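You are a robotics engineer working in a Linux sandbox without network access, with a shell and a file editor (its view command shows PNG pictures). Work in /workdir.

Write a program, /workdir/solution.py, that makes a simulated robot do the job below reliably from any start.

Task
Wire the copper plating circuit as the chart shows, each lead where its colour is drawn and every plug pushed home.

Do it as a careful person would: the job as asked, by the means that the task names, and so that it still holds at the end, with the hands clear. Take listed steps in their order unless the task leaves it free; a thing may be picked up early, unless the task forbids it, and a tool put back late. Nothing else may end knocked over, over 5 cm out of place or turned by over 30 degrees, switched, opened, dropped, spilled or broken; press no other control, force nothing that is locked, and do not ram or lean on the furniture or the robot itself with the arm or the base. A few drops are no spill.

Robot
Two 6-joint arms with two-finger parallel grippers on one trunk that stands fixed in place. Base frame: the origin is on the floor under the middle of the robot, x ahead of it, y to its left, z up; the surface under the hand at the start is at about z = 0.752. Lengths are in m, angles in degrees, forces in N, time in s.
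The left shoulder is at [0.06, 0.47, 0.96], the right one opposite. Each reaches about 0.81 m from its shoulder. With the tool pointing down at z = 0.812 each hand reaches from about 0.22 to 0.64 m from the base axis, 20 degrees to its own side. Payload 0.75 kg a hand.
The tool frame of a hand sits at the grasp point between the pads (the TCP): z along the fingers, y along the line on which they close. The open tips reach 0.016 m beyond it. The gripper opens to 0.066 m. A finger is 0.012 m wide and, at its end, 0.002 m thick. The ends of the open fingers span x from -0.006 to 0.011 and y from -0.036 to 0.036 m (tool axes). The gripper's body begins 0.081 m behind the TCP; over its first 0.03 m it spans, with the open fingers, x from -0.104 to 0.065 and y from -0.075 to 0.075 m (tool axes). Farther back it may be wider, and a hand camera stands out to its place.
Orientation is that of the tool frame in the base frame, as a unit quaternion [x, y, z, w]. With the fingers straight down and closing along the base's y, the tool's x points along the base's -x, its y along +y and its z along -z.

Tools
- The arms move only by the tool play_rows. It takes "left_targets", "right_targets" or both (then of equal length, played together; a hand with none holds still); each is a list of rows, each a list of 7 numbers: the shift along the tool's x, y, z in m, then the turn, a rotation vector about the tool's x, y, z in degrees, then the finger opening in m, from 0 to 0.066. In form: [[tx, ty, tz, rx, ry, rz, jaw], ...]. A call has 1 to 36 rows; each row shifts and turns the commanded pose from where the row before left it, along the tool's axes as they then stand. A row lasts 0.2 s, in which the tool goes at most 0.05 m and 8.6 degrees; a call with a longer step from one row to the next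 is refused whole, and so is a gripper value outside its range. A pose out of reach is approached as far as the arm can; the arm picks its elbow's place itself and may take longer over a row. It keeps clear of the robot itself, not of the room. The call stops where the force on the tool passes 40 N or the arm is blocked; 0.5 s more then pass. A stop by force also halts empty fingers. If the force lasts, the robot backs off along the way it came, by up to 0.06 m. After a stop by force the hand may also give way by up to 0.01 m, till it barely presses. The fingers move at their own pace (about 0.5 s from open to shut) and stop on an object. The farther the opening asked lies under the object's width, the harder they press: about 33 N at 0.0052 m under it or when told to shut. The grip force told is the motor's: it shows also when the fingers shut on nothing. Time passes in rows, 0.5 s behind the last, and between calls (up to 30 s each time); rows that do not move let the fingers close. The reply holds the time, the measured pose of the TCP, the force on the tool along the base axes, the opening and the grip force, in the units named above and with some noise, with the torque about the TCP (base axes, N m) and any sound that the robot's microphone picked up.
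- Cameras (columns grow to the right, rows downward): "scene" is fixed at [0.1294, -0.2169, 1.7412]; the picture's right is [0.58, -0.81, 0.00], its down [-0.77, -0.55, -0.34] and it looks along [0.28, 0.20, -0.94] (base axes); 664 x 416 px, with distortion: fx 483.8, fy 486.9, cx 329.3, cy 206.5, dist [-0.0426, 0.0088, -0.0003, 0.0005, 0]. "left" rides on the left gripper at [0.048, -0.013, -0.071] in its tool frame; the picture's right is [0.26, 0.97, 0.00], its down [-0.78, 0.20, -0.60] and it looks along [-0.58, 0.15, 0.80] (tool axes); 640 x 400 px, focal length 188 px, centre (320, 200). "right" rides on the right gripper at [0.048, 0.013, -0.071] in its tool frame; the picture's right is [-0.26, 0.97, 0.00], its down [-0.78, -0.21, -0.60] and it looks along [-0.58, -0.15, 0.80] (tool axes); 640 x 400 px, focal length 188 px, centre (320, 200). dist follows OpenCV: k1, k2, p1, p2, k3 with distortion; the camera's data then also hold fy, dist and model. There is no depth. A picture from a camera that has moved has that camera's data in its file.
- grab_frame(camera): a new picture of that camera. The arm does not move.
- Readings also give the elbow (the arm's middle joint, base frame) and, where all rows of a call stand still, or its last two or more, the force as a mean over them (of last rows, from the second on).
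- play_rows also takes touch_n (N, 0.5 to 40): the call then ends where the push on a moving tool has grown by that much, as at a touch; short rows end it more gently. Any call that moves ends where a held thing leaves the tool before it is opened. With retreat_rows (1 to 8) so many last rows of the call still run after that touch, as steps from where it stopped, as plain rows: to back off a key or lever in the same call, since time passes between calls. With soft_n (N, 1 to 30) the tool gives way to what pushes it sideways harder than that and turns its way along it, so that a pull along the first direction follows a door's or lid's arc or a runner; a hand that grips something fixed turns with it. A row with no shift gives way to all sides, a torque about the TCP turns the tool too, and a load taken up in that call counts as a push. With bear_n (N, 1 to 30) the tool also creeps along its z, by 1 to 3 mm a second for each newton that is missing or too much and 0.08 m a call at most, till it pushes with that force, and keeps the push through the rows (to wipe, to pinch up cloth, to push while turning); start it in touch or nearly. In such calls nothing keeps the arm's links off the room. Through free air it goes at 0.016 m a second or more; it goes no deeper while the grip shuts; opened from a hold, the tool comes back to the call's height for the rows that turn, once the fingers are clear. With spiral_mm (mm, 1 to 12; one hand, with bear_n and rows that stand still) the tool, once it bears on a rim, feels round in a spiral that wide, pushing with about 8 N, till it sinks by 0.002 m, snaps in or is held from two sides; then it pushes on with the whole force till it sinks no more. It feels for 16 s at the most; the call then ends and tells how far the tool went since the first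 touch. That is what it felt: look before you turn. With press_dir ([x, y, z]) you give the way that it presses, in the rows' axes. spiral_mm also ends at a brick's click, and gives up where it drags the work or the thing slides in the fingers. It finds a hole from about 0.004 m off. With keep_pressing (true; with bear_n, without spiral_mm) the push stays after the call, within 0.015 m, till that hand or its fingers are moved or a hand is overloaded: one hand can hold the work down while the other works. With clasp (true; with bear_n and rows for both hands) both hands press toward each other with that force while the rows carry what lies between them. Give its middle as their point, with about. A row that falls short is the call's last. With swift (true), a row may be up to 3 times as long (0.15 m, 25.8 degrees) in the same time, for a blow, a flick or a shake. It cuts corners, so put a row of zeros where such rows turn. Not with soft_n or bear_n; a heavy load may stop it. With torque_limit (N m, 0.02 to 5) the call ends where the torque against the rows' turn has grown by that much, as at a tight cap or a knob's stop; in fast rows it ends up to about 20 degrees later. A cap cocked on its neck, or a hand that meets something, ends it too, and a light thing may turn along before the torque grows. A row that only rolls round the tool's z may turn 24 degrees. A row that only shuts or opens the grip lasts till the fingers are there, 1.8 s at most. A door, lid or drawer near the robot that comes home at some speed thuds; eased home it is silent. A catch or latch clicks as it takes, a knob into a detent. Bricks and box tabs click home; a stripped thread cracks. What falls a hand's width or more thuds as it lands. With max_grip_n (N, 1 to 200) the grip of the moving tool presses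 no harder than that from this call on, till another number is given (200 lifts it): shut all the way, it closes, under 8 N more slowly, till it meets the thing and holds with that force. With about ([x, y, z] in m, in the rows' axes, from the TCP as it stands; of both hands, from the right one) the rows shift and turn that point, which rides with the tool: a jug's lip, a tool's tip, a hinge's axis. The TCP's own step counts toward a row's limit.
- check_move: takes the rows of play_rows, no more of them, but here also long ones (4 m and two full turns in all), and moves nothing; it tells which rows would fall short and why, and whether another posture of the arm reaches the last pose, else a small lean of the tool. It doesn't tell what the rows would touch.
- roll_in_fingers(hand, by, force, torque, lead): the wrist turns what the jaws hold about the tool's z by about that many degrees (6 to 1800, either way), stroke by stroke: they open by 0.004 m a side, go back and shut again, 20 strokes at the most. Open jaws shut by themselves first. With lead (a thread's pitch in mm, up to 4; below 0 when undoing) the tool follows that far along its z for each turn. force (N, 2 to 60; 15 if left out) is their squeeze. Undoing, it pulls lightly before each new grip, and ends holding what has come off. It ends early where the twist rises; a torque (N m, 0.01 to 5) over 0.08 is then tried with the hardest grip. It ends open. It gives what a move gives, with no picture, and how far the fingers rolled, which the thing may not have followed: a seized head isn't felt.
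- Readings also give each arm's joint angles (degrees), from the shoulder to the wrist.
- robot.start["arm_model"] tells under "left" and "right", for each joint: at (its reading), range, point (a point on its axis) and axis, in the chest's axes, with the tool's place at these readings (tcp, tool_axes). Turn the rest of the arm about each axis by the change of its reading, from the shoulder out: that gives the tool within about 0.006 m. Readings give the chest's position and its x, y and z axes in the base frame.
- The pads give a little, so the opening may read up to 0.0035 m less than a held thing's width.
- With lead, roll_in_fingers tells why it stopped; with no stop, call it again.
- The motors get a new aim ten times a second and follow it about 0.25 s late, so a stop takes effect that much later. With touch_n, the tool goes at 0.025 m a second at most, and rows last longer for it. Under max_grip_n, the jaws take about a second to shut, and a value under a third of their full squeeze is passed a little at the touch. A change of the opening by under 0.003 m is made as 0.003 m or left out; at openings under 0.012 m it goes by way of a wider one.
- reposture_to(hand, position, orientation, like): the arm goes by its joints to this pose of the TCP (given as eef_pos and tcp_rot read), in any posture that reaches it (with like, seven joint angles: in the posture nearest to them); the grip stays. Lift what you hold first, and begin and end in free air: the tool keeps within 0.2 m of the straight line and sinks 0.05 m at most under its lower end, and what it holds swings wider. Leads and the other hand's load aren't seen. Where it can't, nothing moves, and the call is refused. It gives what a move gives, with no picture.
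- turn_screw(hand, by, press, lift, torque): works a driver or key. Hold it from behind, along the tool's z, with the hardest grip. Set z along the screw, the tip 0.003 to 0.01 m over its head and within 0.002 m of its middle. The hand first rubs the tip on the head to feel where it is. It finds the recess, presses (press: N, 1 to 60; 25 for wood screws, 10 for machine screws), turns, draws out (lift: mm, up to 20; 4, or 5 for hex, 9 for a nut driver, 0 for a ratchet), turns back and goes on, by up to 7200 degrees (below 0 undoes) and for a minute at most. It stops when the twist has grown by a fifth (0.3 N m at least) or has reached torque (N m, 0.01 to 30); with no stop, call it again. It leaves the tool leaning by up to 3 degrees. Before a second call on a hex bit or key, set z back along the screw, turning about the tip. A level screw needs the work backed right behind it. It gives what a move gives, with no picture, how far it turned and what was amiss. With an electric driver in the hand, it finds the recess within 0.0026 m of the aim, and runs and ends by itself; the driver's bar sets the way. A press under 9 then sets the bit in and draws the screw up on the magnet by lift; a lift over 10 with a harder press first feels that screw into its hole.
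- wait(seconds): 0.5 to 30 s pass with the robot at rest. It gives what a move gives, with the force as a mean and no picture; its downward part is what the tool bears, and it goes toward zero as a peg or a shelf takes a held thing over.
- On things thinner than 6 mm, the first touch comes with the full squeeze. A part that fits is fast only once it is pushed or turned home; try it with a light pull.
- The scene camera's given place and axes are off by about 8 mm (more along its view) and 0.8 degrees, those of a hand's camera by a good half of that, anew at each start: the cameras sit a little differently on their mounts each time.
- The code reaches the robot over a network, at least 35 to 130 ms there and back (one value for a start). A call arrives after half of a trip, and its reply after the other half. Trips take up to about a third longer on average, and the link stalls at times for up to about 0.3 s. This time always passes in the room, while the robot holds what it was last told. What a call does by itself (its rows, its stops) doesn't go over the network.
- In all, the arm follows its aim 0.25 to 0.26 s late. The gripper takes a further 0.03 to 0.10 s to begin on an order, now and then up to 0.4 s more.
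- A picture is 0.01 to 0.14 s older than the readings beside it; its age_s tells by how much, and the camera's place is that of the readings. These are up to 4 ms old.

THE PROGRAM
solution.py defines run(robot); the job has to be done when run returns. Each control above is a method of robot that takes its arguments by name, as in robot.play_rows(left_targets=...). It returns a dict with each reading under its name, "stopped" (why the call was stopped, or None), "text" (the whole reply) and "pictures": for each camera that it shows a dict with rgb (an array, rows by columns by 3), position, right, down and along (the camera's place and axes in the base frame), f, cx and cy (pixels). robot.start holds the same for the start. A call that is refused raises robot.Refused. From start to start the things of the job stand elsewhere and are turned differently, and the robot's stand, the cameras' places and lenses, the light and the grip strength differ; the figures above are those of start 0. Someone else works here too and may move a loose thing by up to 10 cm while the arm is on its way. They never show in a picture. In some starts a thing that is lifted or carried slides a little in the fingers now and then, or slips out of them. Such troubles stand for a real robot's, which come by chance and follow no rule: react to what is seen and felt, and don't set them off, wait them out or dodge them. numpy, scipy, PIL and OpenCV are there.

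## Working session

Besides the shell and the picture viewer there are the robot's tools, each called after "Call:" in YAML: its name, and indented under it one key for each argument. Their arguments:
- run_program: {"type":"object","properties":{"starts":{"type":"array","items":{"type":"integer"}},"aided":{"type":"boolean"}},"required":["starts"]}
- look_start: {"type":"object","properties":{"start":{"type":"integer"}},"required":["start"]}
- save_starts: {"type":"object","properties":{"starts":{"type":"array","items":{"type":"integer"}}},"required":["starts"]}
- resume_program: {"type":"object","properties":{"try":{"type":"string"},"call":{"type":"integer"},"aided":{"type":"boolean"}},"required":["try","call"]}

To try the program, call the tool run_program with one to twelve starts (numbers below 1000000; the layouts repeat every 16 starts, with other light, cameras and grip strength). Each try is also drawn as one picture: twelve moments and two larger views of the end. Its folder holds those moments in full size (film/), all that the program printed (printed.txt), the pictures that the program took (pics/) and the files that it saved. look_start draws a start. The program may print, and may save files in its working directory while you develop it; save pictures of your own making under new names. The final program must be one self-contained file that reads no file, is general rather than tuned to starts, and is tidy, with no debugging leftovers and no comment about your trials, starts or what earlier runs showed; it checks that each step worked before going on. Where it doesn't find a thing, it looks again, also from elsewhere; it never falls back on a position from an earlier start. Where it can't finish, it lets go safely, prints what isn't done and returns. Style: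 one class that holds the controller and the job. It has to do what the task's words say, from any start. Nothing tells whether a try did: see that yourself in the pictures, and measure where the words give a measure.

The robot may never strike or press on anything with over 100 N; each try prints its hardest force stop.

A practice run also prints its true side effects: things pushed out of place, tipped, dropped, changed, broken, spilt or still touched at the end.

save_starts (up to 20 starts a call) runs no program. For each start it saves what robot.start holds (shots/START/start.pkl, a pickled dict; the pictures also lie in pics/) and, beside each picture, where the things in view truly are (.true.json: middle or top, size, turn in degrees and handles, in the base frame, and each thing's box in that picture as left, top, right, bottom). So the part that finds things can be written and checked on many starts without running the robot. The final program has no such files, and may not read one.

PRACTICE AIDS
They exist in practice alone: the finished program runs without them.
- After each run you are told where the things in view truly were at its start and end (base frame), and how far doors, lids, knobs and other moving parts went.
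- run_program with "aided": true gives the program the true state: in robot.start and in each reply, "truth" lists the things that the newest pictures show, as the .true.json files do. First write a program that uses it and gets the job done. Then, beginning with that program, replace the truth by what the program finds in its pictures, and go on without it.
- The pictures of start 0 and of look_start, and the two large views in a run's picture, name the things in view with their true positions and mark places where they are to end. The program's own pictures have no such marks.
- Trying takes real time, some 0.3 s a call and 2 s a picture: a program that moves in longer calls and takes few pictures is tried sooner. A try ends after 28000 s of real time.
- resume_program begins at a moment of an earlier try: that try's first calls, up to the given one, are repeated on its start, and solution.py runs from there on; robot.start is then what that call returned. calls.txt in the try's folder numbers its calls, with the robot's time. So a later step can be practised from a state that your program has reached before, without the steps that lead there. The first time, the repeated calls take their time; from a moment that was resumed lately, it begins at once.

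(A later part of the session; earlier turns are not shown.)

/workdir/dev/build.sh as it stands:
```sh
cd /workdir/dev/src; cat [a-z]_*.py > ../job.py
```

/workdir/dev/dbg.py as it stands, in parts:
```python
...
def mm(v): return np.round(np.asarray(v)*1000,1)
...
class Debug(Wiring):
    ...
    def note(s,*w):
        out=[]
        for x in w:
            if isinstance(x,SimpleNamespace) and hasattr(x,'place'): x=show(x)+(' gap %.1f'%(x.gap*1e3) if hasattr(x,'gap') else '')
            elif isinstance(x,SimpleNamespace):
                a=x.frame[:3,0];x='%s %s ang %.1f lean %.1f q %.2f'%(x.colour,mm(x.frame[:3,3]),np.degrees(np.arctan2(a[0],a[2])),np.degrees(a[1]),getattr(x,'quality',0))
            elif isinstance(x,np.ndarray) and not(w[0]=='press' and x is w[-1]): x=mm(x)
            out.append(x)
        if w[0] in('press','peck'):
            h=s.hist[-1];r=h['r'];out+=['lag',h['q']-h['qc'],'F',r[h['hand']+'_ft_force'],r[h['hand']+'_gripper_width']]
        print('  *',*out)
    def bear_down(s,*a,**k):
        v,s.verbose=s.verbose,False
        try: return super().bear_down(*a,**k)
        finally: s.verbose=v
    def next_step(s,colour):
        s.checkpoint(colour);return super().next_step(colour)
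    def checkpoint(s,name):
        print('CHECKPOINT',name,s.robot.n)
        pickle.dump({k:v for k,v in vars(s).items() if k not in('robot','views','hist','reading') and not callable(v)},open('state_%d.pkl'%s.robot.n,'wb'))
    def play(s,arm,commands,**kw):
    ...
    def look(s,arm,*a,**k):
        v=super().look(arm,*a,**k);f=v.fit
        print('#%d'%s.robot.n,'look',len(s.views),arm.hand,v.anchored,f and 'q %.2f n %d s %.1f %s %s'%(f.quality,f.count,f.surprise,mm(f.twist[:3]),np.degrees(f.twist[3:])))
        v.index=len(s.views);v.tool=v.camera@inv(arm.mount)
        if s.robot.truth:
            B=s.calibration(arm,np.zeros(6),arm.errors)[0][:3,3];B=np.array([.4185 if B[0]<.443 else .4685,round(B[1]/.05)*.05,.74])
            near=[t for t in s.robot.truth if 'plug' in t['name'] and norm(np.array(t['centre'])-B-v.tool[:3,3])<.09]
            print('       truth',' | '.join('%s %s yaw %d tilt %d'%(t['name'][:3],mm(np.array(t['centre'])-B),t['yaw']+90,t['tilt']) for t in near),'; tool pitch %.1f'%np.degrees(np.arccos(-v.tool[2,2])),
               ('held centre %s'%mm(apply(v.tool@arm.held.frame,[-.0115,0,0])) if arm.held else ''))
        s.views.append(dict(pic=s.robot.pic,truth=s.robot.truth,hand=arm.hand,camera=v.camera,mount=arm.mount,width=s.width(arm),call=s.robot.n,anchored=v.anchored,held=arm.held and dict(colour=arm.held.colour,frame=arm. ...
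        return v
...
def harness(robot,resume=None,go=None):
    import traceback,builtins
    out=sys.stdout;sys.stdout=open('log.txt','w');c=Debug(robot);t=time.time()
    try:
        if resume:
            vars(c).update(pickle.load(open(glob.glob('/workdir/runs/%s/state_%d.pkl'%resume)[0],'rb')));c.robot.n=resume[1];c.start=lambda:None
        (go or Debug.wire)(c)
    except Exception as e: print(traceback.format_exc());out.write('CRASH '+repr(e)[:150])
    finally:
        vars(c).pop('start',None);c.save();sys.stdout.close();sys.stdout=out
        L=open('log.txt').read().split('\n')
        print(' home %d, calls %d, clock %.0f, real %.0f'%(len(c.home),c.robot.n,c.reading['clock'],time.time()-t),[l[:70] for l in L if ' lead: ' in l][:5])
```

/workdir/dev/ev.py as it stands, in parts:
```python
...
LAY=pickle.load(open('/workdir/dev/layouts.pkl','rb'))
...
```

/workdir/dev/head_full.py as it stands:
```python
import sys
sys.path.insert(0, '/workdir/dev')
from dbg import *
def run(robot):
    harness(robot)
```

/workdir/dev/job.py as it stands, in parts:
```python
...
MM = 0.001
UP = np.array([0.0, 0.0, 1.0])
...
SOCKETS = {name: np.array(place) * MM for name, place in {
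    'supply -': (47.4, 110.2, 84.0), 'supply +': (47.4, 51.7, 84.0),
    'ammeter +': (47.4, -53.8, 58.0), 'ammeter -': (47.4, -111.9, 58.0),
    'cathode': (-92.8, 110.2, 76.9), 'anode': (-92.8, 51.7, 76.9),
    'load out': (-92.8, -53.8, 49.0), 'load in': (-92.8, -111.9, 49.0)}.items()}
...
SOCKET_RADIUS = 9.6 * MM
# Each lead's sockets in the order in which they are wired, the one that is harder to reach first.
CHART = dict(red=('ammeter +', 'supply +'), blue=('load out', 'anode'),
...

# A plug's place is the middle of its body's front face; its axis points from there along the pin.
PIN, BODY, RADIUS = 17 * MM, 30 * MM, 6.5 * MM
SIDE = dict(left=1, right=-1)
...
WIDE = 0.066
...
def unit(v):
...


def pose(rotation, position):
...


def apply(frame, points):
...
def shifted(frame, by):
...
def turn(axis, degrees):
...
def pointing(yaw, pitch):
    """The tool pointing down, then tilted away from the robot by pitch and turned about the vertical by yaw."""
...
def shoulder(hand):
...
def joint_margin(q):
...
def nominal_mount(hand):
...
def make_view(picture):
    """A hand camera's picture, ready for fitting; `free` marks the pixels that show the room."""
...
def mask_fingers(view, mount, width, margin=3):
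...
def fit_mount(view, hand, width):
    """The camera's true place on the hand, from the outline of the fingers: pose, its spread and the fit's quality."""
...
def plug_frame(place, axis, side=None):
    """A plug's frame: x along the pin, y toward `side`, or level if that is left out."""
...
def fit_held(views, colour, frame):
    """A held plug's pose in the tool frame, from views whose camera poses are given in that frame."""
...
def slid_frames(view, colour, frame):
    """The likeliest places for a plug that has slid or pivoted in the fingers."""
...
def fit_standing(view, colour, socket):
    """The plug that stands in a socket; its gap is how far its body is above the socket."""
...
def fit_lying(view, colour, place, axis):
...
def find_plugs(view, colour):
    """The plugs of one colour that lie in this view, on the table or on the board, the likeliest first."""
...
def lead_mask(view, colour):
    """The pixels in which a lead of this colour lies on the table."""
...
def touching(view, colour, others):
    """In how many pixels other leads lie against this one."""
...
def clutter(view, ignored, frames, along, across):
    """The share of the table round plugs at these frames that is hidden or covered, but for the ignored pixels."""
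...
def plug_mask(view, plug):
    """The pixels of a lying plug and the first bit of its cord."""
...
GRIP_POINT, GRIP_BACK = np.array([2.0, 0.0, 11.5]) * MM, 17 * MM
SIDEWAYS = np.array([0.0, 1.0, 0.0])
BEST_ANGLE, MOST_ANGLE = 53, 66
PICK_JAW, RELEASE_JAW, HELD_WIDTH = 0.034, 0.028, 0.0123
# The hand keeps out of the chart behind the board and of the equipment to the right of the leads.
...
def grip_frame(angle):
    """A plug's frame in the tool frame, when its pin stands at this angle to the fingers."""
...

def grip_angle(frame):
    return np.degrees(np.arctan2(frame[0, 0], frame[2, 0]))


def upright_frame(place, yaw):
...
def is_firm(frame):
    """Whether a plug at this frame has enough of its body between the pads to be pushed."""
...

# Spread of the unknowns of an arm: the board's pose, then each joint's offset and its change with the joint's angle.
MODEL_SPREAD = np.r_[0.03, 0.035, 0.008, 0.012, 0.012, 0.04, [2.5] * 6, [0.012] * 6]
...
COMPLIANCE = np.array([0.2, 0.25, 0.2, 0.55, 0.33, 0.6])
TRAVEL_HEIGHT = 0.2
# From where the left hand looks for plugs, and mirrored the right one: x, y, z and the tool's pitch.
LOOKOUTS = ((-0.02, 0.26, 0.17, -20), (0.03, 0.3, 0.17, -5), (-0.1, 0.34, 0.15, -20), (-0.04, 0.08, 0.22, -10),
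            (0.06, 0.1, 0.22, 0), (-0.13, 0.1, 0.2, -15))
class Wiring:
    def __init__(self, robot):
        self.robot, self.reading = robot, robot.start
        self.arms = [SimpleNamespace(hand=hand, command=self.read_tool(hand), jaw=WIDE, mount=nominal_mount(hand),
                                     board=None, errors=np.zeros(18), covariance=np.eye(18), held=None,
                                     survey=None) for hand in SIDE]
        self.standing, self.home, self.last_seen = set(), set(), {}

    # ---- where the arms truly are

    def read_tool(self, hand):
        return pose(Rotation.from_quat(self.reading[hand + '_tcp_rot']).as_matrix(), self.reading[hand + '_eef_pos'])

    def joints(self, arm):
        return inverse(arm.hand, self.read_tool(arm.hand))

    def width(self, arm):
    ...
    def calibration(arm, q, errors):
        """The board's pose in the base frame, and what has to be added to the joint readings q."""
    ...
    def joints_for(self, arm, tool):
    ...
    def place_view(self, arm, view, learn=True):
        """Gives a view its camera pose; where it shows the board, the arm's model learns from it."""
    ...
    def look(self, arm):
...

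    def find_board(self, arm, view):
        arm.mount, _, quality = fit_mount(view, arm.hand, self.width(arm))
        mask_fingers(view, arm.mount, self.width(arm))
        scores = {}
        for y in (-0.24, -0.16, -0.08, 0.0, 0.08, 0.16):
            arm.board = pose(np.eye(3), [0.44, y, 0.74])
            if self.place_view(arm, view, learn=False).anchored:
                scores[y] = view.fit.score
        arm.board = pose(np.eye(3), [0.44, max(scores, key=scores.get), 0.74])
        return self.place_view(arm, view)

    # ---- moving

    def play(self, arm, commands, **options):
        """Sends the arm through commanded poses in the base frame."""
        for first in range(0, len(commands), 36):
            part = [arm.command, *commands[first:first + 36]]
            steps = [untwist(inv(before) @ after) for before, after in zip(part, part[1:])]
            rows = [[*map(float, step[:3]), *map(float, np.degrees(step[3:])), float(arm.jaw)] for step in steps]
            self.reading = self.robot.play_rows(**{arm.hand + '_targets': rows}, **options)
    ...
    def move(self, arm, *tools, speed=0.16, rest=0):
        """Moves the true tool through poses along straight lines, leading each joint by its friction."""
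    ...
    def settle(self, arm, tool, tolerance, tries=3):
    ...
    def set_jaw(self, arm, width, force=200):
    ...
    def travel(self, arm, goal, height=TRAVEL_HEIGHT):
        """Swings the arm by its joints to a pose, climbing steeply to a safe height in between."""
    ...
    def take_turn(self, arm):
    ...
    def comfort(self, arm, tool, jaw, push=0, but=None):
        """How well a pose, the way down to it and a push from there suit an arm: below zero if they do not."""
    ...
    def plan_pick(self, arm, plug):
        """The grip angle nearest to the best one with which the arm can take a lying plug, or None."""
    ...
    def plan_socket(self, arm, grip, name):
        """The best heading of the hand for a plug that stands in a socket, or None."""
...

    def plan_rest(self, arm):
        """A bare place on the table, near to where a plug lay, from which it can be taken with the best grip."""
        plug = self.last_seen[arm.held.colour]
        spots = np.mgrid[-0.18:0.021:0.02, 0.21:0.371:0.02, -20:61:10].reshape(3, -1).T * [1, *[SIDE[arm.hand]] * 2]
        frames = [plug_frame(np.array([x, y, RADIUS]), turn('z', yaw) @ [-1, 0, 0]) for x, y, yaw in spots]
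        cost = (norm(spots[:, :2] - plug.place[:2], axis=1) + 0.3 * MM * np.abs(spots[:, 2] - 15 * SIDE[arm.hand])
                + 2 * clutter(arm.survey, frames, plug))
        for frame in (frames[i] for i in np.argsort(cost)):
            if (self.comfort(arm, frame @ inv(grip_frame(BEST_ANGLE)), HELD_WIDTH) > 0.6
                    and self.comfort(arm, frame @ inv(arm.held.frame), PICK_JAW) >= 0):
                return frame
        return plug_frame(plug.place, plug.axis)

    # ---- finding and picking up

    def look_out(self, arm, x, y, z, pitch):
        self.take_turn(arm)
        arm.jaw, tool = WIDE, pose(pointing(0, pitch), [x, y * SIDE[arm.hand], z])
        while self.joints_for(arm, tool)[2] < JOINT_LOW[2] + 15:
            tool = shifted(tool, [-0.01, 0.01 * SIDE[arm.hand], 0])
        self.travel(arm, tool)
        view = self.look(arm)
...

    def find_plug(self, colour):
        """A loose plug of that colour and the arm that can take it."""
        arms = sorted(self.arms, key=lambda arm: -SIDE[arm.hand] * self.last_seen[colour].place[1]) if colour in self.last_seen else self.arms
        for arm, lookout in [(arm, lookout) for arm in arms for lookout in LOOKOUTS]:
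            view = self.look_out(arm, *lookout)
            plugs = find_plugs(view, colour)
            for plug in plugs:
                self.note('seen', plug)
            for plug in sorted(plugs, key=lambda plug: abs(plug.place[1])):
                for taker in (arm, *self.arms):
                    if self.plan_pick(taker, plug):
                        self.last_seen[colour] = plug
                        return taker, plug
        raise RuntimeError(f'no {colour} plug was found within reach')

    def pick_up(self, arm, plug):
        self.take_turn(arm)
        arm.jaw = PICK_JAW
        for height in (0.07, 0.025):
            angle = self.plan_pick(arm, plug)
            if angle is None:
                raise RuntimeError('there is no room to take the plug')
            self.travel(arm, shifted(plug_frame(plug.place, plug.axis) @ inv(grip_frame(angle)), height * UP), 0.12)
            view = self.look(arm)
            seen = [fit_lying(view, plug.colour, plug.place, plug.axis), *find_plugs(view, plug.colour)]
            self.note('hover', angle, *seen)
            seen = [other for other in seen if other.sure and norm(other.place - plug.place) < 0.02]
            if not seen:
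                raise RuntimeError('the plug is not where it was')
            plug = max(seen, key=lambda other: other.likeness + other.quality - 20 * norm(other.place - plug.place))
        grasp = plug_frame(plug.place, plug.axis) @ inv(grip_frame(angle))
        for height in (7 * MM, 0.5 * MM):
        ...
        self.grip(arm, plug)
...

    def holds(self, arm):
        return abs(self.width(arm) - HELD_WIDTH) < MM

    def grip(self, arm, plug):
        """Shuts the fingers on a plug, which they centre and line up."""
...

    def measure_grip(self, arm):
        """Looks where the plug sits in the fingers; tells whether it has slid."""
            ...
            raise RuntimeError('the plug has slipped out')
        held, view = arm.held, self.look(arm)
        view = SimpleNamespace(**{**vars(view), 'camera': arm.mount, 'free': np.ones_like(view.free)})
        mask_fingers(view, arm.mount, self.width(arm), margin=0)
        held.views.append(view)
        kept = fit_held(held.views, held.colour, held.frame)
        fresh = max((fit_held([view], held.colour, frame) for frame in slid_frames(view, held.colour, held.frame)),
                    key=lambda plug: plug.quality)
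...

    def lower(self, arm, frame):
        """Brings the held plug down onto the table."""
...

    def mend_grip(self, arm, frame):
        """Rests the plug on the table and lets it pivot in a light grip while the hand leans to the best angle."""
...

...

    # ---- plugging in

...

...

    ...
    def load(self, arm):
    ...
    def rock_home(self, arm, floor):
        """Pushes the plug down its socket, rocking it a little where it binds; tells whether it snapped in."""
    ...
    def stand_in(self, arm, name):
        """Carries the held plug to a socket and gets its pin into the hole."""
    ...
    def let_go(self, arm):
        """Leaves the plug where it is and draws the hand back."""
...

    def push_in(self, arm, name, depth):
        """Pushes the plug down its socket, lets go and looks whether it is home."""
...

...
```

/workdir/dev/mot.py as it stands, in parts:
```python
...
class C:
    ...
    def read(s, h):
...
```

```bash
cd /workdir/dev; cp src/e_job.py e_old.py; python3 - <<'E'
s=open('src/a_geometry.py').read()
i=s.index("# Each lead's sockets in the order");j=s.index("# A plug's place is")
s=s[:i]+'''# The sockets that each lead joins, in the order of work, which leaves the hands the most room.
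CHART = dict(red=('supply +', 'ammeter +'), yellow=('ammeter -', 'load in'), blue=('anode', 'load out'),
             black=('supply -', 'cathode'))

'''+s[j:]
open('src/a_geometry.py','w').write(s)

s=open('src/d_plan.py').read()
s=s.replace("PICK_JAW, RELEASE_JAW, HELD_WIDTH = 0.034, 0.028, 0.0123","PICK_JAW, RELEASE_JAW, CLOSE_JAW, HELD_WIDTH = 0.034, 0.028, 0.023, 0.0123")
open('src/d_plan.py','w').write(s)

s=open('src/e_job.py').read()
def rep(a,b,n=1):
    global s
    assert s.count(a)>=1,a
    s=s.replace(a,b)
def cut(a,b,new):
    global s
    i=s.index(a);j=s.index(b,i) if b else len(s)
    s=s[:i]+new+s[j:]
rep("TRAVEL_HEIGHT = 0.2\n","TRAVEL_HEIGHT, HANGING_HEIGHT = 0.2, 0.52\n")
cut("        self.arms = [SimpleNamespace","    # ---- where the arms",'''        self.arms = [SimpleNamespace(hand=hand, command=self.read_tool(hand), jaw=WIDE, mount=nominal_mount(hand),
                                     board=pose(np.eye(3), BOARD_GUESS), errors=np.zeros(18), covariance=np.eye(18),
                                     held=None, survey=None) for hand in SIDE]
        self.leads = [SimpleNamespace(colour=colour, sockets=sockets, seen=None, misses=[], troubles=0, astray=False,
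                                      stopover=None) for colour, sockets in CHART.items()]
        self.standing, self.home = set(), set()
        self.errors = (RuntimeError, ValueError, IndexError, robot.Refused)

''')
rep("# Spread of the unknowns","BOARD_GUESS = np.array([0.44, 0.0, 0.74])\n# Spread of the unknowns")
cut("    def find_board(","    # ---- moving",'''    def find_board(self, arm, picture):
        """Finds the camera's mount and the board in a picture, with nothing known of them; tells whether it did."""
        view = make_view(picture)
        arm.mount, _, quality = fit_mount(view, arm.hand, self.width(arm))
        mask_fingers(view, arm.mount, self.width(arm))
        scores = {}
        for y in np.arange(-0.24, 0.17, 0.08):
            arm.board = pose(np.eye(3), BOARD_GUESS + [0, y, 0])
            if self.place_view(arm, view, learn=False).anchored and view.fit.quality > 0.35:
                scores[y] = view.fit.score
        arm.board = pose(np.eye(3), BOARD_GUESS + [0, max(scores, key=scores.get, default=0), 0])
        self.note('board', arm.hand, quality, scores)
        return bool(scores) and quality > 0.3 and self.place_view(arm, view).anchored

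''')
cut("    def plan_rest(","    # ---- finding",'''    def reaches(self, arm, name, angle=BEST_ANGLE + 3):
        return self.plan_socket(arm, grip_frame(angle), name) is not None

    def distance(self, arm, name):
        return norm(apply(arm.board, SOCKETS[name]) - shoulder(arm.hand))

    def plan_rest(self, arm):
        """A bare place on the table, near to where the held plug lay, from which it can be taken with the best grip."""
        side, taken = SIDE[arm.hand], arm.held.lead.seen
        spots = np.mgrid[-0.16:0.041:0.02, 0.21:0.371:0.02, -20:61:10].reshape(3, -1).T * [1, side, side]
        frames = [plug_frame(np.array([x, y, RADIUS]), turn('z', yaw) @ [-1, 0, 0]) for x, y, yaw in spots]
        cost = (norm(spots[:, :2] - taken.place[:2], axis=1) + 0.3 * MM * np.abs(spots[:, 2] - 15 * side)
                + 2 * clutter(arm.survey, plug_mask(arm.survey, taken), frames, (-55, 20), 24))
        for frame in (frames[i] for i in np.argsort(cost)):
            if (self.comfort(arm, frame @ inv(grip_frame(BEST_ANGLE)), CLOSE_JAW) > 0.6
                    and self.comfort(arm, frame @ inv(arm.held.frame), PICK_JAW) >= 0):
                return frame
        raise RuntimeError('there is no place to lay the plug down')

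    def plan_landing(self, arm):
        """A bare place beside the board for the plug at the other end of the held lead."""
        side = SIDE[arm.hand]
        spots = np.mgrid[-0.11:0.011:0.01, 0.22:0.341:0.01, :1].reshape(3, -1).T * [1, side, 0]
        covered = clutter(arm.survey, lead_mask(arm.survey, arm.held.lead.colour),
                          [plug_frame(spot, np.array([-1.0, 0, 0])) for spot in spots], (-60, 30), 32)
        return spots[(norm(spots - [-0.07, 0.25 * side, 0], axis=1) + 1.5 * covered).argmin()]

    def easy_pose(self, arm, place):
        """The steepest tool pose at a place high up that leaves the joints some room."""
        tools = [pose(pointing(-yaw * SIDE[arm.hand], pitch), place) for pitch in range(30, 81, 5) for yaw in (10, 25, 40)]
        return max(tools, key=lambda tool: min(joint_margin(self.joints_for(arm, tool)), 15))

''')
cut("    def find_plug(","    def pick_up",'''    def find_plug(self, lead, names):
        """The handiest loose plug of a lead and an arm that can take it to one of these sockets, or None."""
        arms = sorted(self.arms, key=lambda arm: -SIDE[arm.hand] * lead.seen.place[1] if lead.seen else 0)
        takers = [arm for arm in arms if any(self.reaches(arm, name) for name in names)]
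        for arm, lookout in [(arm, lookout) for arm in arms for lookout in LOOKOUTS]:
            view, choices = self.look_out(arm, *lookout), []
            for plug in find_plugs(view, lead.colour):
                misses = sum(norm(plug.place - place) < 0.02 for place in lead.misses)
                crowd = clutter(view, plug_mask(view, plug), [plug.frame], (-30, 0), 16)[0]
                self.note('seen', plug, misses, '%.2f' % crowd)
                choices += [(angle + 400 * crowd + 40 * misses + 100 * abs(plug.place[1]) + 100 * (taker is not arm), taker, plug)
                            for taker in takers if misses < 2 and (angle := self.plan_pick(taker, plug))]
            if choices:
                _, taker, lead.seen = min(choices, key=lambda choice: choice[0])
                return taker
        return None

''')
cut("    def pick_up(","    def holds(",'''    def pick_up(self, arm, lead):
        plug, arm.jaw = lead.seen, PICK_JAW
        self.take_turn(arm)
        for height in (0.07, 0.025):
            angle = self.plan_pick(arm, plug)
            if angle is None:
                raise RuntimeError('there is no room to take the plug')
            self.travel(arm, shifted(plug_frame(plug.place, plug.axis) @ inv(grip_frame(angle)), height * UP), 0.12)
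            view = self.look(arm)
            seen = [fit_lying(view, lead.colour, plug.place, plug.axis), *find_plugs(view, lead.colour)]
            self.note('hover', angle, *seen)
            seen = [other for other in seen if other.sure and norm(other.place - plug.place) < 0.02]
            if not seen:
                raise RuntimeError('the plug is not where it was')
            plug = max(seen, key=lambda other: other.likeness + other.quality - 20 * norm(other.place - plug.place))
        grasp, arm.jaw = plug_frame(plug.place, plug.axis) @ inv(grip_frame(angle)), CLOSE_JAW
        self.move(arm, shifted(grasp, 14 * MM * UP), speed=0.05, rest=2)
        self.settle(arm, shifted(grasp, 14 * MM * UP), 2 * MM)
        for height in (6 * MM, 0.5 * MM):
            self.move(arm, shifted(grasp, height * UP), speed=0.05, rest=1)
        self.take(arm, lead, plug.frame)

    def take(self, arm, lead, frame):
        """Grips the lying plug that is between the fingers and lifts it."""
        self.grip(arm, lead, frame)
        self.move(arm, shifted(self.tool(arm), 0.06 * UP), rest=1)
        self.measure_grip(arm)

''')
cut("    def grip(self","    def measure_grip",'''    def grip(self, arm, lead, frame):
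        """Shuts the fingers on a plug, which they centre and line up."""
        frame = inv(self.tool(arm)) @ frame
        self.note('aside', frame[1, 3:])
        self.set_jaw(arm, 0)
        if not self.holds(arm):
            raise RuntimeError('the fingers did not get the plug')
        frame = plug_frame(frame[:3, 3] * [1, 0, 1], unit(frame[:3, 0] * [1, 0, 1]), SIDEWAYS)
        arm.held = SimpleNamespace(lead=lead, frame=frame, views=[], socket=None)
        self.note('expected', arm.held)

''')
rep("held.views, held.colour, held.frame)","held.views, colour, held.frame)")
rep("fit_held([view], held.colour, frame) for frame in slid_frames(view, held.colour, held.frame)","fit_held([view], colour, frame) for frame in slid_frames(view, colour, held.frame)")
rep("        held, view = arm.held, self.look(arm)\n","        held, colour, view = arm.held, arm.held.lead.colour, self.look(arm)\n")
cut("    def mend_grip(","    # ---- plugging in",'''    def mend_grip(self, arm):
        """Lays the plug down, leans the hand to the best angle with the fingers just clear of it, and takes it again."""
        lead, frame = arm.held.lead, self.plan_rest(arm)
        self.lower(arm, frame)
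        arm.held = None
        self.set_jaw(arm, HELD_WIDTH + 6 * MM)
        self.move(arm, shifted(frame @ inv(grip_frame(BEST_ANGLE)), 0.5 * MM * UP), rest=1)
        self.take(arm, lead, frame)

    def suit_grip(self, arm, names):
        """Mends the grip till it suits the first of these sockets, else another one; gives that socket."""
        for mends_left in (2, 1, 0):
            grips = [arm.held.frame] + [pivoted(arm.held.frame, 3)] * (mends_left == 2)
            for name in names[:1] if mends_left == 2 else names:
                if (grip_angle(arm.held.frame) < MOST_ANGLE + 6 * (mends_left < 2)
                        and all(self.plan_socket(arm, grip, name) is not None for grip in grips)):
                    return name
            if mends_left:
                self.mend_grip(arm)
        raise RuntimeError('no grip on the plug suits its socket')

    def hang_out(self, arm):
        """Lifts the held plug till its lead hangs clear of all else, and lays the other plug beside the board."""
        side, spot = SIDE[arm.hand], self.plan_landing(arm)
        self.note('landing', spot)
        x, y, _ = self.tool(arm)[:3, 3]
        self.move(arm, *(self.easy_pose(arm, place) for place in (
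            [x / 2, (y + 0.26 * side) / 2, 0.27], [0.03, 0.26 * side, 0.4], [0.01, 0.26 * side, HANGING_HEIGHT])), rest=2)
        spot = spot - 0.05 * unit(self.easy_pose(arm, spot + HANGING_HEIGHT * UP)[:3, 2] * [1, 1, 0])
        self.move(arm, self.easy_pose(arm, spot + HANGING_HEIGHT * UP), speed=0.08, rest=8)
        self.move(arm, *(self.easy_pose(arm, spot + [ahead, 0, z])
                         for ahead, z in ((0, 0.45), (0.02, 0.4), (0.08, 0.34), (0.13, 0.27))), speed=0.08)
        arm.held.lead.astray, arm.held.lead.misses = False, []

    def regrip(self, lead, names, angles):
        """Takes hold of the plug that stands in the first of these sockets, with an arm that reaches them all."""
        arms = sorted(self.arms, key=lambda arm: sum(self.distance(arm, name) for name in names))
        for arm, angle in [(arm, angle) for angle in angles for arm in arms]:
            if all(self.reaches(arm, name, angle) for name in names):
                break
        else:
            raise RuntimeError('no arm reaches ' + ' and '.join(names))
        self.take_turn(arm)
        name, grip = names[0], grip_frame(angle)
        arm.jaw, yaw = PICK_JAW, self.plan_socket(arm, grip, name)
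        tool = upright_frame(SOCKETS[name] + 8 * MM * UP, yaw) @ inv(grip)
        for back, up in ((0.04, 0.04), (0.03, 0.005)):
            self.travel(arm, shifted(tool, up * UP - back * tool[:3, 2]))
            plug = fit_standing(self.look(arm), lead.colour, SOCKETS[name])
            self.note('standing', plug)
        if not plug.sure:
            self.vacate(name)
            lead.astray = True
            raise RuntimeError(f'the plug is no longer in {name}')
        tool = upright_frame(plug.place, yaw) @ inv(grip)
        self.move(arm, tool, speed=0.05, rest=1)
        self.settle(arm, tool, 1.5 * MM)
        self.grip(arm, lead, plug.frame)
        arm.held.socket = name
        return arm

    def vacate(self, name):
        self.standing.discard(name)
        self.home.discard(name)

    def unplug(self, lead, names):
        """Draws the plug out of the first of these sockets, with an arm that reaches them all."""
        arm = self.regrip(lead, names, (52, 45))
        self.home.discard(names[0])
        self.move(arm, shifted(self.tool(arm), 0.045 * UP), speed=0.04, rest=1)
        self.measure_grip(arm)
        self.vacate(names[0])
        arm.held.socket = None
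        return arm

''')
cut("    def push_in(",None,'''    def push_in(self, arm, name, fully=True):
        """Pushes the plug down its socket, lets go and looks whether it is home."""
        colour, depth = arm.held.lead.colour, 2 * PIN if fully and is_firm(arm.held.frame) else 7 * MM
        snapped = self.rock_home(arm, SOCKETS[name][2] - depth)
        self.let_go(arm)
        plug = fit_standing(self.look(arm), colour, SOCKETS[name])
        self.note('standing', snapped, plug)
        if snapped or (plug.sure and plug.gap < 1.5 * MM):
            self.home.add(name)

    # ---- the job

    def fetch(self, lead, empty):
        """Gets hold of a plug for an empty socket. A plug that cannot be got is fished out by the lead's other end."""
        placed = [name for name in lead.sockets if name in self.standing]
        arm = None if placed and lead.troubles >= 3 else self.find_plug(lead, empty)
        if arm:
            lead.misses.append(lead.seen.place)
            self.pick_up(arm, lead)
            lead.misses.pop()
        elif placed:
            lead.troubles, lead.astray = 0, True
            arm = self.unplug(lead, placed + empty)
        else:
            lead.misses = []
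            raise RuntimeError('no plug was found within reach')
        return arm

    def next_step(self, lead):
        """Gets one of a lead's plugs a step nearer to home.

        The first plug goes to the socket that is farther from its arm. Where that is too far, it stops over in the
        nearer one, and the other arm takes it on from there.
        """
        empty = [name for name in lead.sockets if name not in self.standing]
        loose = [name for name in lead.sockets if name in self.standing - self.home]
        if lead.stopover in loose and empty:
            arm, name = self.unplug(lead, loose + empty), empty[0]
            lead.stopover = None
        elif loose:
            return self.push_in(self.regrip(lead, loose[:1], (40, 47, 54)), loose[0])
        else:
            arm = self.fetch(lead, empty)
            empty = sorted(set(lead.sockets) - self.standing, key=lambda name: -self.distance(arm, name))
            name = self.suit_grip(arm, [name for name in empty if self.reaches(arm, name)])
            others = [other.colour for other in self.leads if other is not lead and not set(other.sockets) <= self.home]
            if len(empty) == 2 and (lead.astray or touching(arm.survey, lead.colour, others) > 45):
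                self.hang_out(arm)
            lead.stopover = name if name != empty[0] else None
        self.stand_in(arm, name)
        self.push_in(arm, name, fully=name != lead.stopover)

    def put_back(self, arm):
        if arm.held and not self.holds(arm):
            arm.held.lead.astray = True
        elif arm.held and not arm.held.socket:
            self.move(arm, shifted(self.tool(arm), 0.03 * UP), speed=0.05)
            self.lower(arm, shifted(self.plan_rest(arm), 2 * MM * UP))

    def draw_back(self, arm):
        if arm.jaw < RELEASE_JAW:
            self.let_go(arm)
        if self.tool(arm)[2, 3] < 0.12:
            self.move(arm, shifted(self.tool(arm), 0.04 * UP), speed=0.08)

    def attempt(self, step, subject, name):
        """Takes a step. After a trouble the hands are freed, and a plug that is carried goes back onto the table."""
        try:
            step(subject)
            return True
        except self.errors as trouble:
            print(f'{name}: {trouble}')
            return False

    def wire_lead(self, lead):
        failures = 0
        for _ in range(9):
            if set(lead.sockets) <= self.home or failures > 3:
                return
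            if self.attempt(self.next_step, lead, f'{lead.colour} lead'):
                lead.troubles = 0
            else:
                lead.troubles, failures = lead.troubles + 1, failures + 1
                for arm in self.arms:
                    for step in (self.put_back, self.draw_back):
                        self.attempt(step, arm, f'{arm.hand} arm')

    def get_bearings(self, arm):
        picture = self.robot.start['pictures'][arm.hand]
        for x, y in ((-0.1, 0.05), (-0.1, -0.1), (-0.02, 0.15), (-0.15, 0.1), (-0.02, -0.05)):
            if self.find_board(arm, picture):
                return
            self.take_turn(arm)
            self.travel(arm, pose(pointing(0, 0), [x, y * SIDE[arm.hand], 0.28]))
            picture = self.robot.grab_frame(camera=arm.hand)['pictures'][arm.hand]
        raise RuntimeError('the board was not found')

    def survey(self, arm):
        view = self.look_out(arm, *LOOKOUTS[0])
        for lead in self.leads:
            lead.seen = next(iter(find_plugs(view, lead.colour)), lead.seen)

    def inspect(self, arm):
        """Looks over the board; a plug that does not seem to be home loses that mark."""
        self.take_turn(arm)
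        arm.jaw = WIDE
        self.travel(arm, pose(pointing(0, 30), [-0.15, 0.08 * SIDE[arm.hand], 0.18]), 0.25)
        view = self.look(arm)
        for lead in self.leads:
            for name in set(lead.sockets) & self.home:
                plug = fit_standing(view, lead.colour, SOCKETS[name])
                self.note('inspect', name, plug)
                if view.anchored and plug.shown > 0.95 and (plug.quality < 0.2 or (plug.sure and plug.gap > 4.5 * MM)):
                    self.home.discard(name)

    def start(self):
        return all(self.attempt(step, arm, f'{arm.hand} arm') for step in (self.get_bearings, self.survey)
                   for arm in self.arms[::-1])

    def wire(self):
        for _ in range(4 if self.start() else 0):
            for lead in self.leads:
                self.wire_lead(lead)
            for arm in self.arms[::-1]:
                self.attempt(self.inspect, arm, f'{arm.hand} arm')
            if self.home == set(SOCKETS):
                break
        for arm in self.arms:
            self.attempt(self.park, arm, f'{arm.hand} arm')
        missing = [name for name in SOCKETS if name not in self.home]
        print('Not done, no plug is home in: ' + ', '.join(missing) if missing else 'All eight plugs are home.')
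''')
open('src/e_job.py','w').write(s)

s=open('src/d_plan.py').read()
s=s.replace('''def grip_angle(frame):''','''def pivoted(frame, degrees):
    """A held plug's frame after it has turned between the pads."""
    return pose(turn('y', degrees), GRIP_POINT) @ shifted(frame, -GRIP_POINT)


def grip_angle(frame):''')
open('src/d_plan.py','w').write(s)

s=open('dbg.py').read()
s=s.replace("%(x.colour,mm(x.frame","%(x.lead.colour,mm(x.frame").replace("s.checkpoint(colour);return super().next_step(colour)","s.checkpoint(colour.colour);return super().next_step(colour)")
s=s.replace("colour=arm.held.colour","colour=arm.held.lead.colour").replace("'hist','reading')","'hist','reading','errors')").replace("c.start=lambda:None","c.start=lambda:True")
s=s.replace("    def bear_down(s,","""    def attempt(s,step,*a):
        def go(x):
            try: step(x)
            except (ValueError,IndexError): import traceback;print('Error',traceback.format_exc());raise
        return super().attempt(go,*a)
    def bear_down(s,""")
s=s.replace("if ' lead: ' in l]","if ' lead: ' in l or ' arm: ' in l]")
open('dbg.py','w').write(s)
s=open('sm.sh').read()
s=s.replace('lead: \\|','lead: \\| arm: \\|\\* landing\\|')
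open('sm.sh','w').write(s)
E
sh build.sh; python3 -m pyflakes job.py 2>/dev/null; python3 -c "import job"; cat > t37.py <<'E'
from ev import *
for n in sorted(os.listdir('/workdir/shots'),key=int) if (os:=__import__('os')) else 0:
    class R: start=pickle.load(open('/workdir/shots/%s/start.pkl'%n,'rb'));Refused=KeyError
    c=Wiring(R);out=[]
    c.note=lambda *w: out.append('%.2f %s'%(w[2],' '.join('%.0f'%v for v in w[3].values())))
    for arm in c.arms:
        v=c.find_board(arm,R.start['pictures'][arm.hand]);out.append(v)
        out.append(mm(c.calibration(arm,np.zeros(6),arm.errors)[0][:3,3]-LAY[int(n)%16]['B']))
    print(n,*out)
E
time python3 t37.py
```

```text
0 0.71 140 146 146 135 True [ 2.8 -3.7 -0.9] 0.74 186 192 193 188 True [ 0.5 13.1 -1.4]
1 0.73 159 169 166 158 143 True [-15.2  -9.6  -1.7] 0.70 203 218 209 202 True [ 0.3 -7.3  1.1]
2 0.75 153 171 175 170 156 True [-7.7 -1.  -1.4] 0.69 61 160 168 166 True [-1.9  7.5  2.7]
3 0.70 138 143 142 130 True [-2.1 -4.3 -1.7] 0.65 216 224 222 215 True [ 5.8 -0.4  0.8]
4 0.76 106 116 115 104 True [-1.6 -6.3 -1.1] 0.69 154 170 178 176 True [10.6 -7.5  1.3]
5 0.68 175 193 199 194 183 True [7.7 3.6 0.8] 0.69 180 191 195 192 134 True [-4.9  7.9 -3.6]
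6 0.71 128 139 141 138 True [-6.8  0.3 -0.3] 0.77 248 260 263 256 244 True [-12.6  11.7  -1.5]
7 0.71 163 173 175 166 150 True [ 3.8  1.2 -1.6] 0.68 152 175 175 172 152 True [9.4 1.7 1.5]
8 0.74 162 175 181 176 166 True [-7.5 -4.8  0.6] 0.72 176 191 194 188 True [-5.8 -0.  -0.5]
9 0.67 114 126 130 121 True [-4.2  2.8  1.1] 0.61 219 230 230 222 True [-9.4  4.9 -0.5]
10 0.74 178 183 174 159 True [19.7 12.   1.1] 0.74 214 228 232 225 211 True [ 4.2  0.1 -0. ]
11 0.78 168 174 174 168 True [ 1.6  3.9 -1.8] 0.73 184 193 193 188 True [ 2.6 -4.  -0.4]
12 0.71 139 145 143 122 True [12.4  6.5  1.7] 0.77 227 232 234 206 True [-1.9 15.9 -1.1]
13 0.74 156 161 156 144 True [ 5.3 -2.  -0.1] 0.78 98 106 104 85 True [ 9.6 -1.1 -0.3]
14 0.80 193 199 195 165 True [ 3.6  0.1 -0.4] 0.69 208 216 214 202 True [6.1 1.4 1.1]
15 0.77 74 150 162 162 149 True [ 7.8  3.4 -0.3] 0.70 121 264 271 267 255 True [ 3.4 -4.5 -1. ]
real	1m2.201s
user	0m58.832s
sys	0m2.496s
```

```bash
cd /workdir/dev; python3 - <<'E'
s=open('src/e_job.py').read()
def rep(a,b):
    global s
    assert s.count(a)==1,a
    s=s.replace(a,b)
rep("quality > 0.3 and self.place_view","quality > 0.45 and self.place_view")
rep("if lead.stopover in loose and empty:","if lead.stopover in loose and empty and lead.troubles < 2:")
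rep('''        for frame in (frames[i] for i in np.argsort(cost)):
            if (self.comfort(arm, frame @ inv(grip_frame(BEST_ANGLE)), CLOSE_JAW) > 0.6
                    and self.comfort(arm, frame @ inv(arm.held.frame), PICK_JAW) >= 0):
                return frame
''','''        for height, frame in ((height, frames[i]) for height in (0, 0.03) for i in np.argsort(cost)):
            if (self.comfort(arm, frame @ inv(grip_frame(BEST_ANGLE)), CLOSE_JAW) > 0.6
                    and self.comfort(arm, shifted(frame, height * UP) @ inv(arm.held.frame), PICK_JAW) >= 0):
                return shifted(frame, height * UP)
''')
rep('''        """Takes a step. After a trouble the hands are freed, and a plug that is carried goes back onto the table."""
''','''        """Takes a step; tells whether it worked, and prints why if it did not."""
''')
rep('''    def wire_lead(self, lead):
''','''    def wire_lead(self, lead):
        """Works on a lead till it is done or troublesome. After a trouble, a carried plug goes back onto the table."""
''')
open('src/e_job.py','w').write(s)
E
sh build.sh; cp head_full.py ../solution.py
```

```text
(no output)
```

Call:
run_program:
  starts: [146,153,154,157]
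  aided: true

```text
start 146: the program ran to its end; ended at 571 s after 443 calls; force stops 0; side effects: none; picture: runs/018_start146/film.png
truly, at the start (base frame, m): red test lead middle [0.591, 0.305, 0.743]; red banana plug middle [0.452, 0.263, 0.747], turned -64.0 degrees; red banana plug middle [0.471, 0.223, 0.747], turned -65.0 degrees; yellow test lead middle [0.613, -0.201, 0.742]; yellow banana plug middle [0.466, -0.211, 0.747], turned -68.0 degrees; yellow banana plug middle [0.482, -0.252, 0.747], turned -68.0 degrees; blue test lead middle [0.495, 0.3, 0.743]; blue banana plug middle [0.365, 0.33, 0.747], turned -115.0 degrees; blue banana plug middle [0.346, 0.29, 0.747], turned -115.0 degrees; black test lead middle [0.541, -0.289, 0.743]; black banana plug middle [0.397, -0.274, 0.747], turned -87.0 degrees; black banana plug middle [0.399, -0.318, 0.747], turned -87.0 degrees
truly, at the end (base frame, m): red test lead middle [0.594, -0.003, 0.814]; red banana plug middle [0.515, 0.052, 0.836], turned -136.0 degrees; red banana plug middle [0.515, -0.052, 0.81], turned -114.0 degrees; yellow test lead middle [0.492, -0.15, 0.802]; yellow banana plug middle [0.515, -0.11, 0.81], turned -90.0 degrees; yellow banana plug middle [0.376, -0.11, 0.8], turned 44.0 degrees; blue test lead middle [0.337, 0.016, 0.821]; blue banana plug middle [0.376, -0.052, 0.8], turned -117.0 degrees; blue banana plug middle [0.376, 0.052, 0.828], turned 89.0 degrees; black test lead middle [0.504, 0.058, 0.849]; black banana plug middle [0.515, 0.11, 0.836], turned -62.0 degrees; black banana plug middle [0.376, 0.11, 0.828], turned -60.0 degrees; centrifuge rotor middle [0.385, -0.475, 0.761], turned -90.0 degrees; centrifuge lid middle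 [0.605, -0.475, 0.777], turned -90.0 degrees; red bottle cap middle [0.565, 0.588, 0.76], turned -90.0 degrees; bench centrifuge middle [0.495, -0.675, 0.796], turned -90.0 degrees
 home 8, calls 443, clock 571, real 1149 ['black lead: the plug is not to be seen in the fingers']

start 153: the program ran to its end; ended at 528 s after 397 calls; force stops 0; side effects: none; picture: runs/018_start153/film.png
truly, at the start (base frame, m): red test lead middle [0.536, 0.27, 0.743]; red banana plug middle [0.392, 0.294, 0.747], turned -91.0 degrees; red banana plug middle [0.392, 0.25, 0.747], turned -91.0 degrees; yellow test lead middle [0.566, -0.149, 0.748]; yellow banana plug middle [0.427, -0.156, 0.747], turned -75.0 degrees; yellow banana plug middle [0.438, -0.199, 0.747], turned -75.0 degrees; blue test lead middle [0.559, 0.355, 0.743]; blue banana plug middle [0.422, 0.402, 0.747], turned -100.0 degrees; blue banana plug middle [0.414, 0.359, 0.747], turned -100.0 degrees; black test lead middle [0.503, -0.182, 0.743]; black banana plug middle [0.363, -0.221, 0.747], turned -66.0 degrees; black banana plug middle [0.381, -0.261, 0.747], turned -66.0 degrees
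truly, at the end (base frame, m): red test lead middle [0.595, 0.058, 0.818]; red banana plug middle [0.515, 0.102, 0.836], turned -90.0 degrees; red banana plug middle [0.515, -0.002, 0.81], turned -110.0 degrees; yellow test lead middle [0.518, -0.047, 0.826]; yellow banana plug middle [0.515, -0.06, 0.81], turned -27.0 degrees; yellow banana plug middle [0.376, -0.06, 0.8], turned 47.0 degrees; blue test lead middle [0.446, 0.067, 0.824]; blue banana plug middle [0.376, 0.102, 0.828], turned -136.0 degrees; blue banana plug middle [0.376, -0.002, 0.8], turned -95.0 degrees; black test lead middle [0.509, 0.106, 0.854]; black banana plug middle [0.515, 0.16, 0.836], turned -47.0 degrees; black banana plug middle [0.376, 0.16, 0.828], turned -146.0 degrees; centrifuge rotor middle [0.385, -0.425, 0.761], turned -90.0 degrees; centrifuge lid middle [0.605, -0.425, 0.777], turned -90.0 degrees; red bottle cap middle [0.565, 0.638, 0.76], turned -90.0 degrees; bench centrifuge middle [0.495, -0.625, 0.796], turned -90.0 degrees
 home 8, calls 397, clock 528, real 975 []

start 154: the program ran to its end; ended at 483 s after 361 calls; force stops 0; side effects: none; picture: runs/018_start154/film.png
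truly, at the start (base frame, m): red test lead middle [0.552, 0.134, 0.742]; red banana plug middle [0.412, 0.154, 0.747], turned -80.0 degrees; red banana plug middle [0.42, 0.111, 0.747], turned -80.0 degrees; yellow test lead middle [0.54, -0.414, 0.742]; yellow banana plug middle [0.428, -0.321, 0.747], turned -121.0 degrees; yellow banana plug middle [0.405, -0.359, 0.747], turned -121.0 degrees; blue test lead middle [0.456, 0.215, 0.743]; blue banana plug middle [0.31, 0.211, 0.747], turned -80.0 degrees; blue banana plug middle [0.318, 0.168, 0.747], turned -80.0 degrees; black test lead middle [0.419, -0.365, 0.747]; black banana plug middle [0.276, -0.384, 0.747], turned -73.0 degrees; black banana plug middle [0.289, -0.426, 0.747], turned -73.0 degrees; wiring chart middle [0.726, 0.007, 0.873], turned -97.0 degrees
truly, at the end (base frame, m): red test lead middle [0.535, -0.123, 0.821]; red banana plug middle [0.465, -0.152, 0.81], turned -124.0 degrees; red banana plug middle [0.465, -0.048, 0.836], turned 65.0 degrees; yellow test lead middle [0.443, -0.242, 0.797]; yellow banana plug middle [0.326, -0.21, 0.8], turned 135.0 degrees; yellow banana plug middle [0.465, -0.21, 0.81], turned -89.0 degrees; blue test lead middle [0.386, -0.099, 0.82]; blue banana plug middle [0.326, -0.048, 0.828], turned -176.0 degrees; blue banana plug middle [0.326, -0.152, 0.8], turned -130.0 degrees; black test lead middle [0.458, -0.047, 0.85]; black banana plug middle [0.465, 0.01, 0.836], turned -79.0 degrees; black banana plug middle [0.326, 0.01, 0.828], turned -88.0 degrees; centrifuge rotor middle [0.335, -0.575, 0.761], turned -90.0 degrees; centrifuge lid middle [0.555, -0.575, 0.777], turned -90.0 degrees; red bottle cap middle [0.515, 0.488, 0.76], turned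 -90.0 degrees; bench centrifuge middle [0.445, -0.775, 0.796], turned -90.0 degrees
 home 8, calls 361, clock 482, real 895 []

start 157: the program ran to its end; ended at 720 s after 563 calls; force stops 0; side effects: none; picture: runs/018_start157/film.png
truly, at the start (base frame, m): red test lead middle [0.519, 0.06, 0.742]; red banana plug middle [0.387, 0.109, 0.747], turned -111.0 degrees; red banana plug middle [0.371, 0.068, 0.747], turned -111.0 degrees; yellow test lead middle [0.525, -0.386, 0.743]; yellow banana plug middle [0.42, -0.37, 0.747], turned -102.0 degrees; yellow banana plug middle [0.411, -0.413, 0.747], turned -102.0 degrees; blue test lead middle [0.443, 0.18, 0.743]; blue banana plug middle [0.299, 0.199, 0.747], turned -89.0 degrees; blue banana plug middle [0.3, 0.155, 0.747], turned -89.0 degrees; black test lead middle [0.452, -0.41, 0.743]; black banana plug middle [0.311, -0.375, 0.747], turned -95.0 degrees; black banana plug middle [0.307, -0.419, 0.747], turned -95.0 degrees; centrifuge rotor middle [0.335, -0.625, 0.761], turned -90.0 degrees; wiring chart middle [0.718, -0.246, 0.873], turned -103.0 degrees
truly, at the end (base frame, m): red test lead middle [0.547, -0.155, 0.827]; red banana plug middle [0.465, -0.202, 0.81], turned -133.0 degrees; red banana plug middle [0.465, -0.098, 0.836], turned 60.0 degrees; yellow test lead middle [0.413, -0.236, 0.8]; yellow banana plug middle [0.465, -0.26, 0.81], turned -93.0 degrees; yellow banana plug middle [0.326, -0.26, 0.8], turned -9.0 degrees; blue test lead middle [0.386, -0.13, 0.818]; blue banana plug middle [0.326, -0.098, 0.828], turned -168.0 degrees; blue banana plug middle [0.326, -0.202, 0.8], turned -89.0 degrees; black test lead middle [0.447,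 -0.105, 0.85]; black banana plug middle [0.465, -0.04, 0.836], turned -91.0 degrees; black banana plug middle [0.326, -0.04, 0.828], turned -91.0 degrees; centrifuge rotor middle [0.335, -0.625, 0.761], turned -90.0 degrees; centrifuge lid middle [0.555, -0.625, 0.777], turned -90.0 degrees; red bottle cap middle [0.515, 0.438, 0.76], turned -90.0 degrees; bench centrifuge middle [0.445, -0.825, 0.796], turned -90.0 degrees
 home 8, calls 563, clock 720, real 1365 ['blue lead: the right arm was stopped: out of reach']
```

```bash
cd /workdir; for s in 146 153 154 157; do echo -n == $s; sh dev/sm.sh 018_start$s; done; grep -h aside runs/018*/log.txt | tr -d '\n' | sed 's/  \* aside//g'
```

```text
== 146
red 6: h53/.61 <  * landing [-70. 240.   0.]> h53/.60 h53/.59 h53/.61 p-4 SNAP(#46 21N) s1.0/.63
red 50: h54/.56 h53/.49 h56/.49 h56/.48 p-5 SNAP(#80 16N) s0.9/.66
yellow 84: h70/.58 h54/.55 <  * landing [ -70. -230.    0.]> h55/.53 h56/.53 h56/.51 p-4 SNAP(#126 12N) s1.0/.69
yellow 130: h55/.61!SLID h56/.48 h57/.46 h57/.47 p-5 s7.8/.51
yellow 159: s7.4/.54 s9.6/.51 SNAP(#175 18N) s1.9/.46
blue 179: h53/.50 h54/.44 h57/.45 h58/.44 p0 p0 p-1 p0 h58/.44 p-1 p-5 SNAP(#254 24N) s1.5/.43
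blue 258: h70/.54 h58/.56!SLID h58/.42 h58/.46 h57/.44 p-4 SNAP(#295 15N) s0.5/.47
black 299: h54/.55 h54/.57 h54/.61 h57/.60 p-4 s9.2/.78
black 332: s8.2/.55 s8.6/.59 h52/.63 h50/.64 h50/.63 h51/.67 p-6 SNAP(#360 14N) s0.2/.73
black 364: h78/.54 h74/.51!SLID h53/.22 <black lead: the plug is not to be seen in the fingers>
black 399: h57/.55 h58/.63 h61/.60 h62/.57 p-4 SNAP(#433 11N) s-0.2/.78
== 153
red 6: h53/.64 h54/.52 h56/.54 h56/.55 p-4 SNAP(#39 15N) s0.6/.62
red 43: h70/.67 h55/.66 h54/.50 h53/.48 h55/.52 p0 p0 p-5 SNAP(#95 16N) s0.8/.66
yellow 99: h65/.65 <  * landing [ -90. -220.    0.]> h66/.39 h70/.39 h70/.45 p-4 SNAP(#135 15N) s0.4/.68
yellow 139: h61/.58 h63/.43 h61/.42 h62/.44 p0 p-6 SNAP(#173 12N) s-0.8/.50
blue 177: h54/.60 h54/.52 h55/.52 h56/.53 p-0 p-5 SNAP(#214 15N) s1.1/.48
blue 218: h58/.63 h58/.50 h58/.52 h58/.54 p-0 p-5 SNAP(#252 19N) s1.0/.59
black 256: h53/.74 h54/.73 h54/.71 h54/.71 p-5 s7.2/.68
black 296: s5.7/.55 s7.6/.63 h54/.54 h54/.62 h52/.67 h52/.66 p-4 SNAP(#321 15N) s0.2/.73
black 325: h67/.74 h53/.77!SLID h55/.73 h58/.72 h58/.73 p0 p-4 s8.8/.68
black 372: s6.8/.61 s7.0/.48 SNAP(#386 14N) s-1.5/.56
== 154
red 6: h57/.72 h58/.61 h57/.64 h57/.68 p-5 s7.4/.75
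red 35: s8.7/.67 s7.5/.70 h51/.44 h52/.51 h51/.54 h54/.55 p1 p0 p-5 SNAP(#74 15N) s0.9/.64
red 78: h80/.65 h52/.71!SLID h51/.55 h51/.60 h50/.62 p-5 s7.1/.65
red 117: s8.0/.64 s7.9/.66 SNAP(#129 17N) s1.8/.60
yellow 133: h53/.65 <  * landing [-110. -220.    0.]> h55/.55 h55/.54 h55/.53 p-5 SNAP(#163 11N) s1.0/.67
yellow 167: h52/.55!SLID h49/.52 h47/.46 h49/.43 p-5 SNAP(#197 23N) s0.9/.52
blue 201: h53/.64 h54/.40 h53/.42 h53/.44 p-8 SNAP(#232 12N) s0.9/.50
blue 236: h64/.66 h64/.35 h64/.38 h64/.41 p1 p1 p-4 SNAP(#275 10N) s0.7/.62
black 279: h54/.71 h54/.65 h57/.64 h58/.65 p-4 SNAP(#307 13N) s0.6/.80
black 311: h83/.73 h54/.71 h55/.62 h55/.61 h54/.58 p0 p-9 SNAP(#351 15N) s-0.4/.67
== 157
red 6: h71/.62 h53/.61 h53/.53 h56/.57 h56/.56 p-5 s7.7/.73
red 46: s8.7/.65 s8.0/.71 h50/.57 h51/.47 h50/.56 h51/.55 p-0 p0 p-0 p0 h51/.54 p-5 SNAP(#99 27N) s0.7/.61
red 103: h80/.60 h62/.67!SLID h63/.54 h63/.57 h63/.58 p-5 s7.6/.69
red 141: s10.1/.62 s9.0/.66 SNAP(#157 15N) s2.1/.54
yellow 161: h52/.57 <  * landing [ -90. -310.    0.]> h54/.46 h54/.50 h54/.55 p-4 SNAP(#194 18N) s0.7/.64
yellow 198: h51/.50!SLID h52/.58 h52/.58 h52/.58 p-0 p-0 p-5 SNAP(#235 10N) s1.4/.58
blue 239: h54/.50 h55/.40 h56/.43 h56/.45 p0 p-0 p-0 p0 h58/.49 p-5 s7.1/.53
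blue 297: s6.3/.46 s7.3/.51 h52/.47 h52/.46 h51/.44 h52/.41 p-1 p-1 p-1 p-1 h52/.39 p-1 p-1 p-1 p-2 h52/.35 p-2 p-2 p-2 p-3 h66/.44!SLID p-1 p-4 <blue lead: the right arm was stopped: out of reach>
blue 411: s6.9/.49 s6.9/.47 SNAP(#424 24N) s1.2/.43
blue 428: h59/.56 h61/.33 h62/.31 h62/.31 p-4 SNAP(#466 22N) s0.8/.57
black 470: h54/.67 h56/.55 h60/.58 h61/.62 p-0 p-0 p0 p-5 SNAP(#513 13N) s0.3/.82
black 517: h66/.65 h51/.65 h50/.69 h50/.64 h49/.64 p-5 SNAP(#553 11N) s-0.3/.64
 [-0.4] [0.8] [-0.1] [-1.8] [-1.4] [-0.7] [-0.1] [0.4] [-0.1] [0.4] [-1.5] [-0.2] [-1.1] [-1.1] [-0.4] [-0.1] [0.1] [2.7] [-0.6] [1.3] [0.9] [-0.8] [-0.3] [0.5] [2.6] [-2.7] [0.5] [-0.4] [-0.9] [-0.2] [-0.6] [1.5] [-1.] [0.4] [-0.2] [-0.7] [-0.4] [-1.3] [-0.8] [0.2] [2.1] [0.6] [1.4] [2.1] [-0.3] [-0.4] [-0.4] [1.8] [0.5] [-0.4] [-0.4] [0.7] [-0.5] [-1.2]
```

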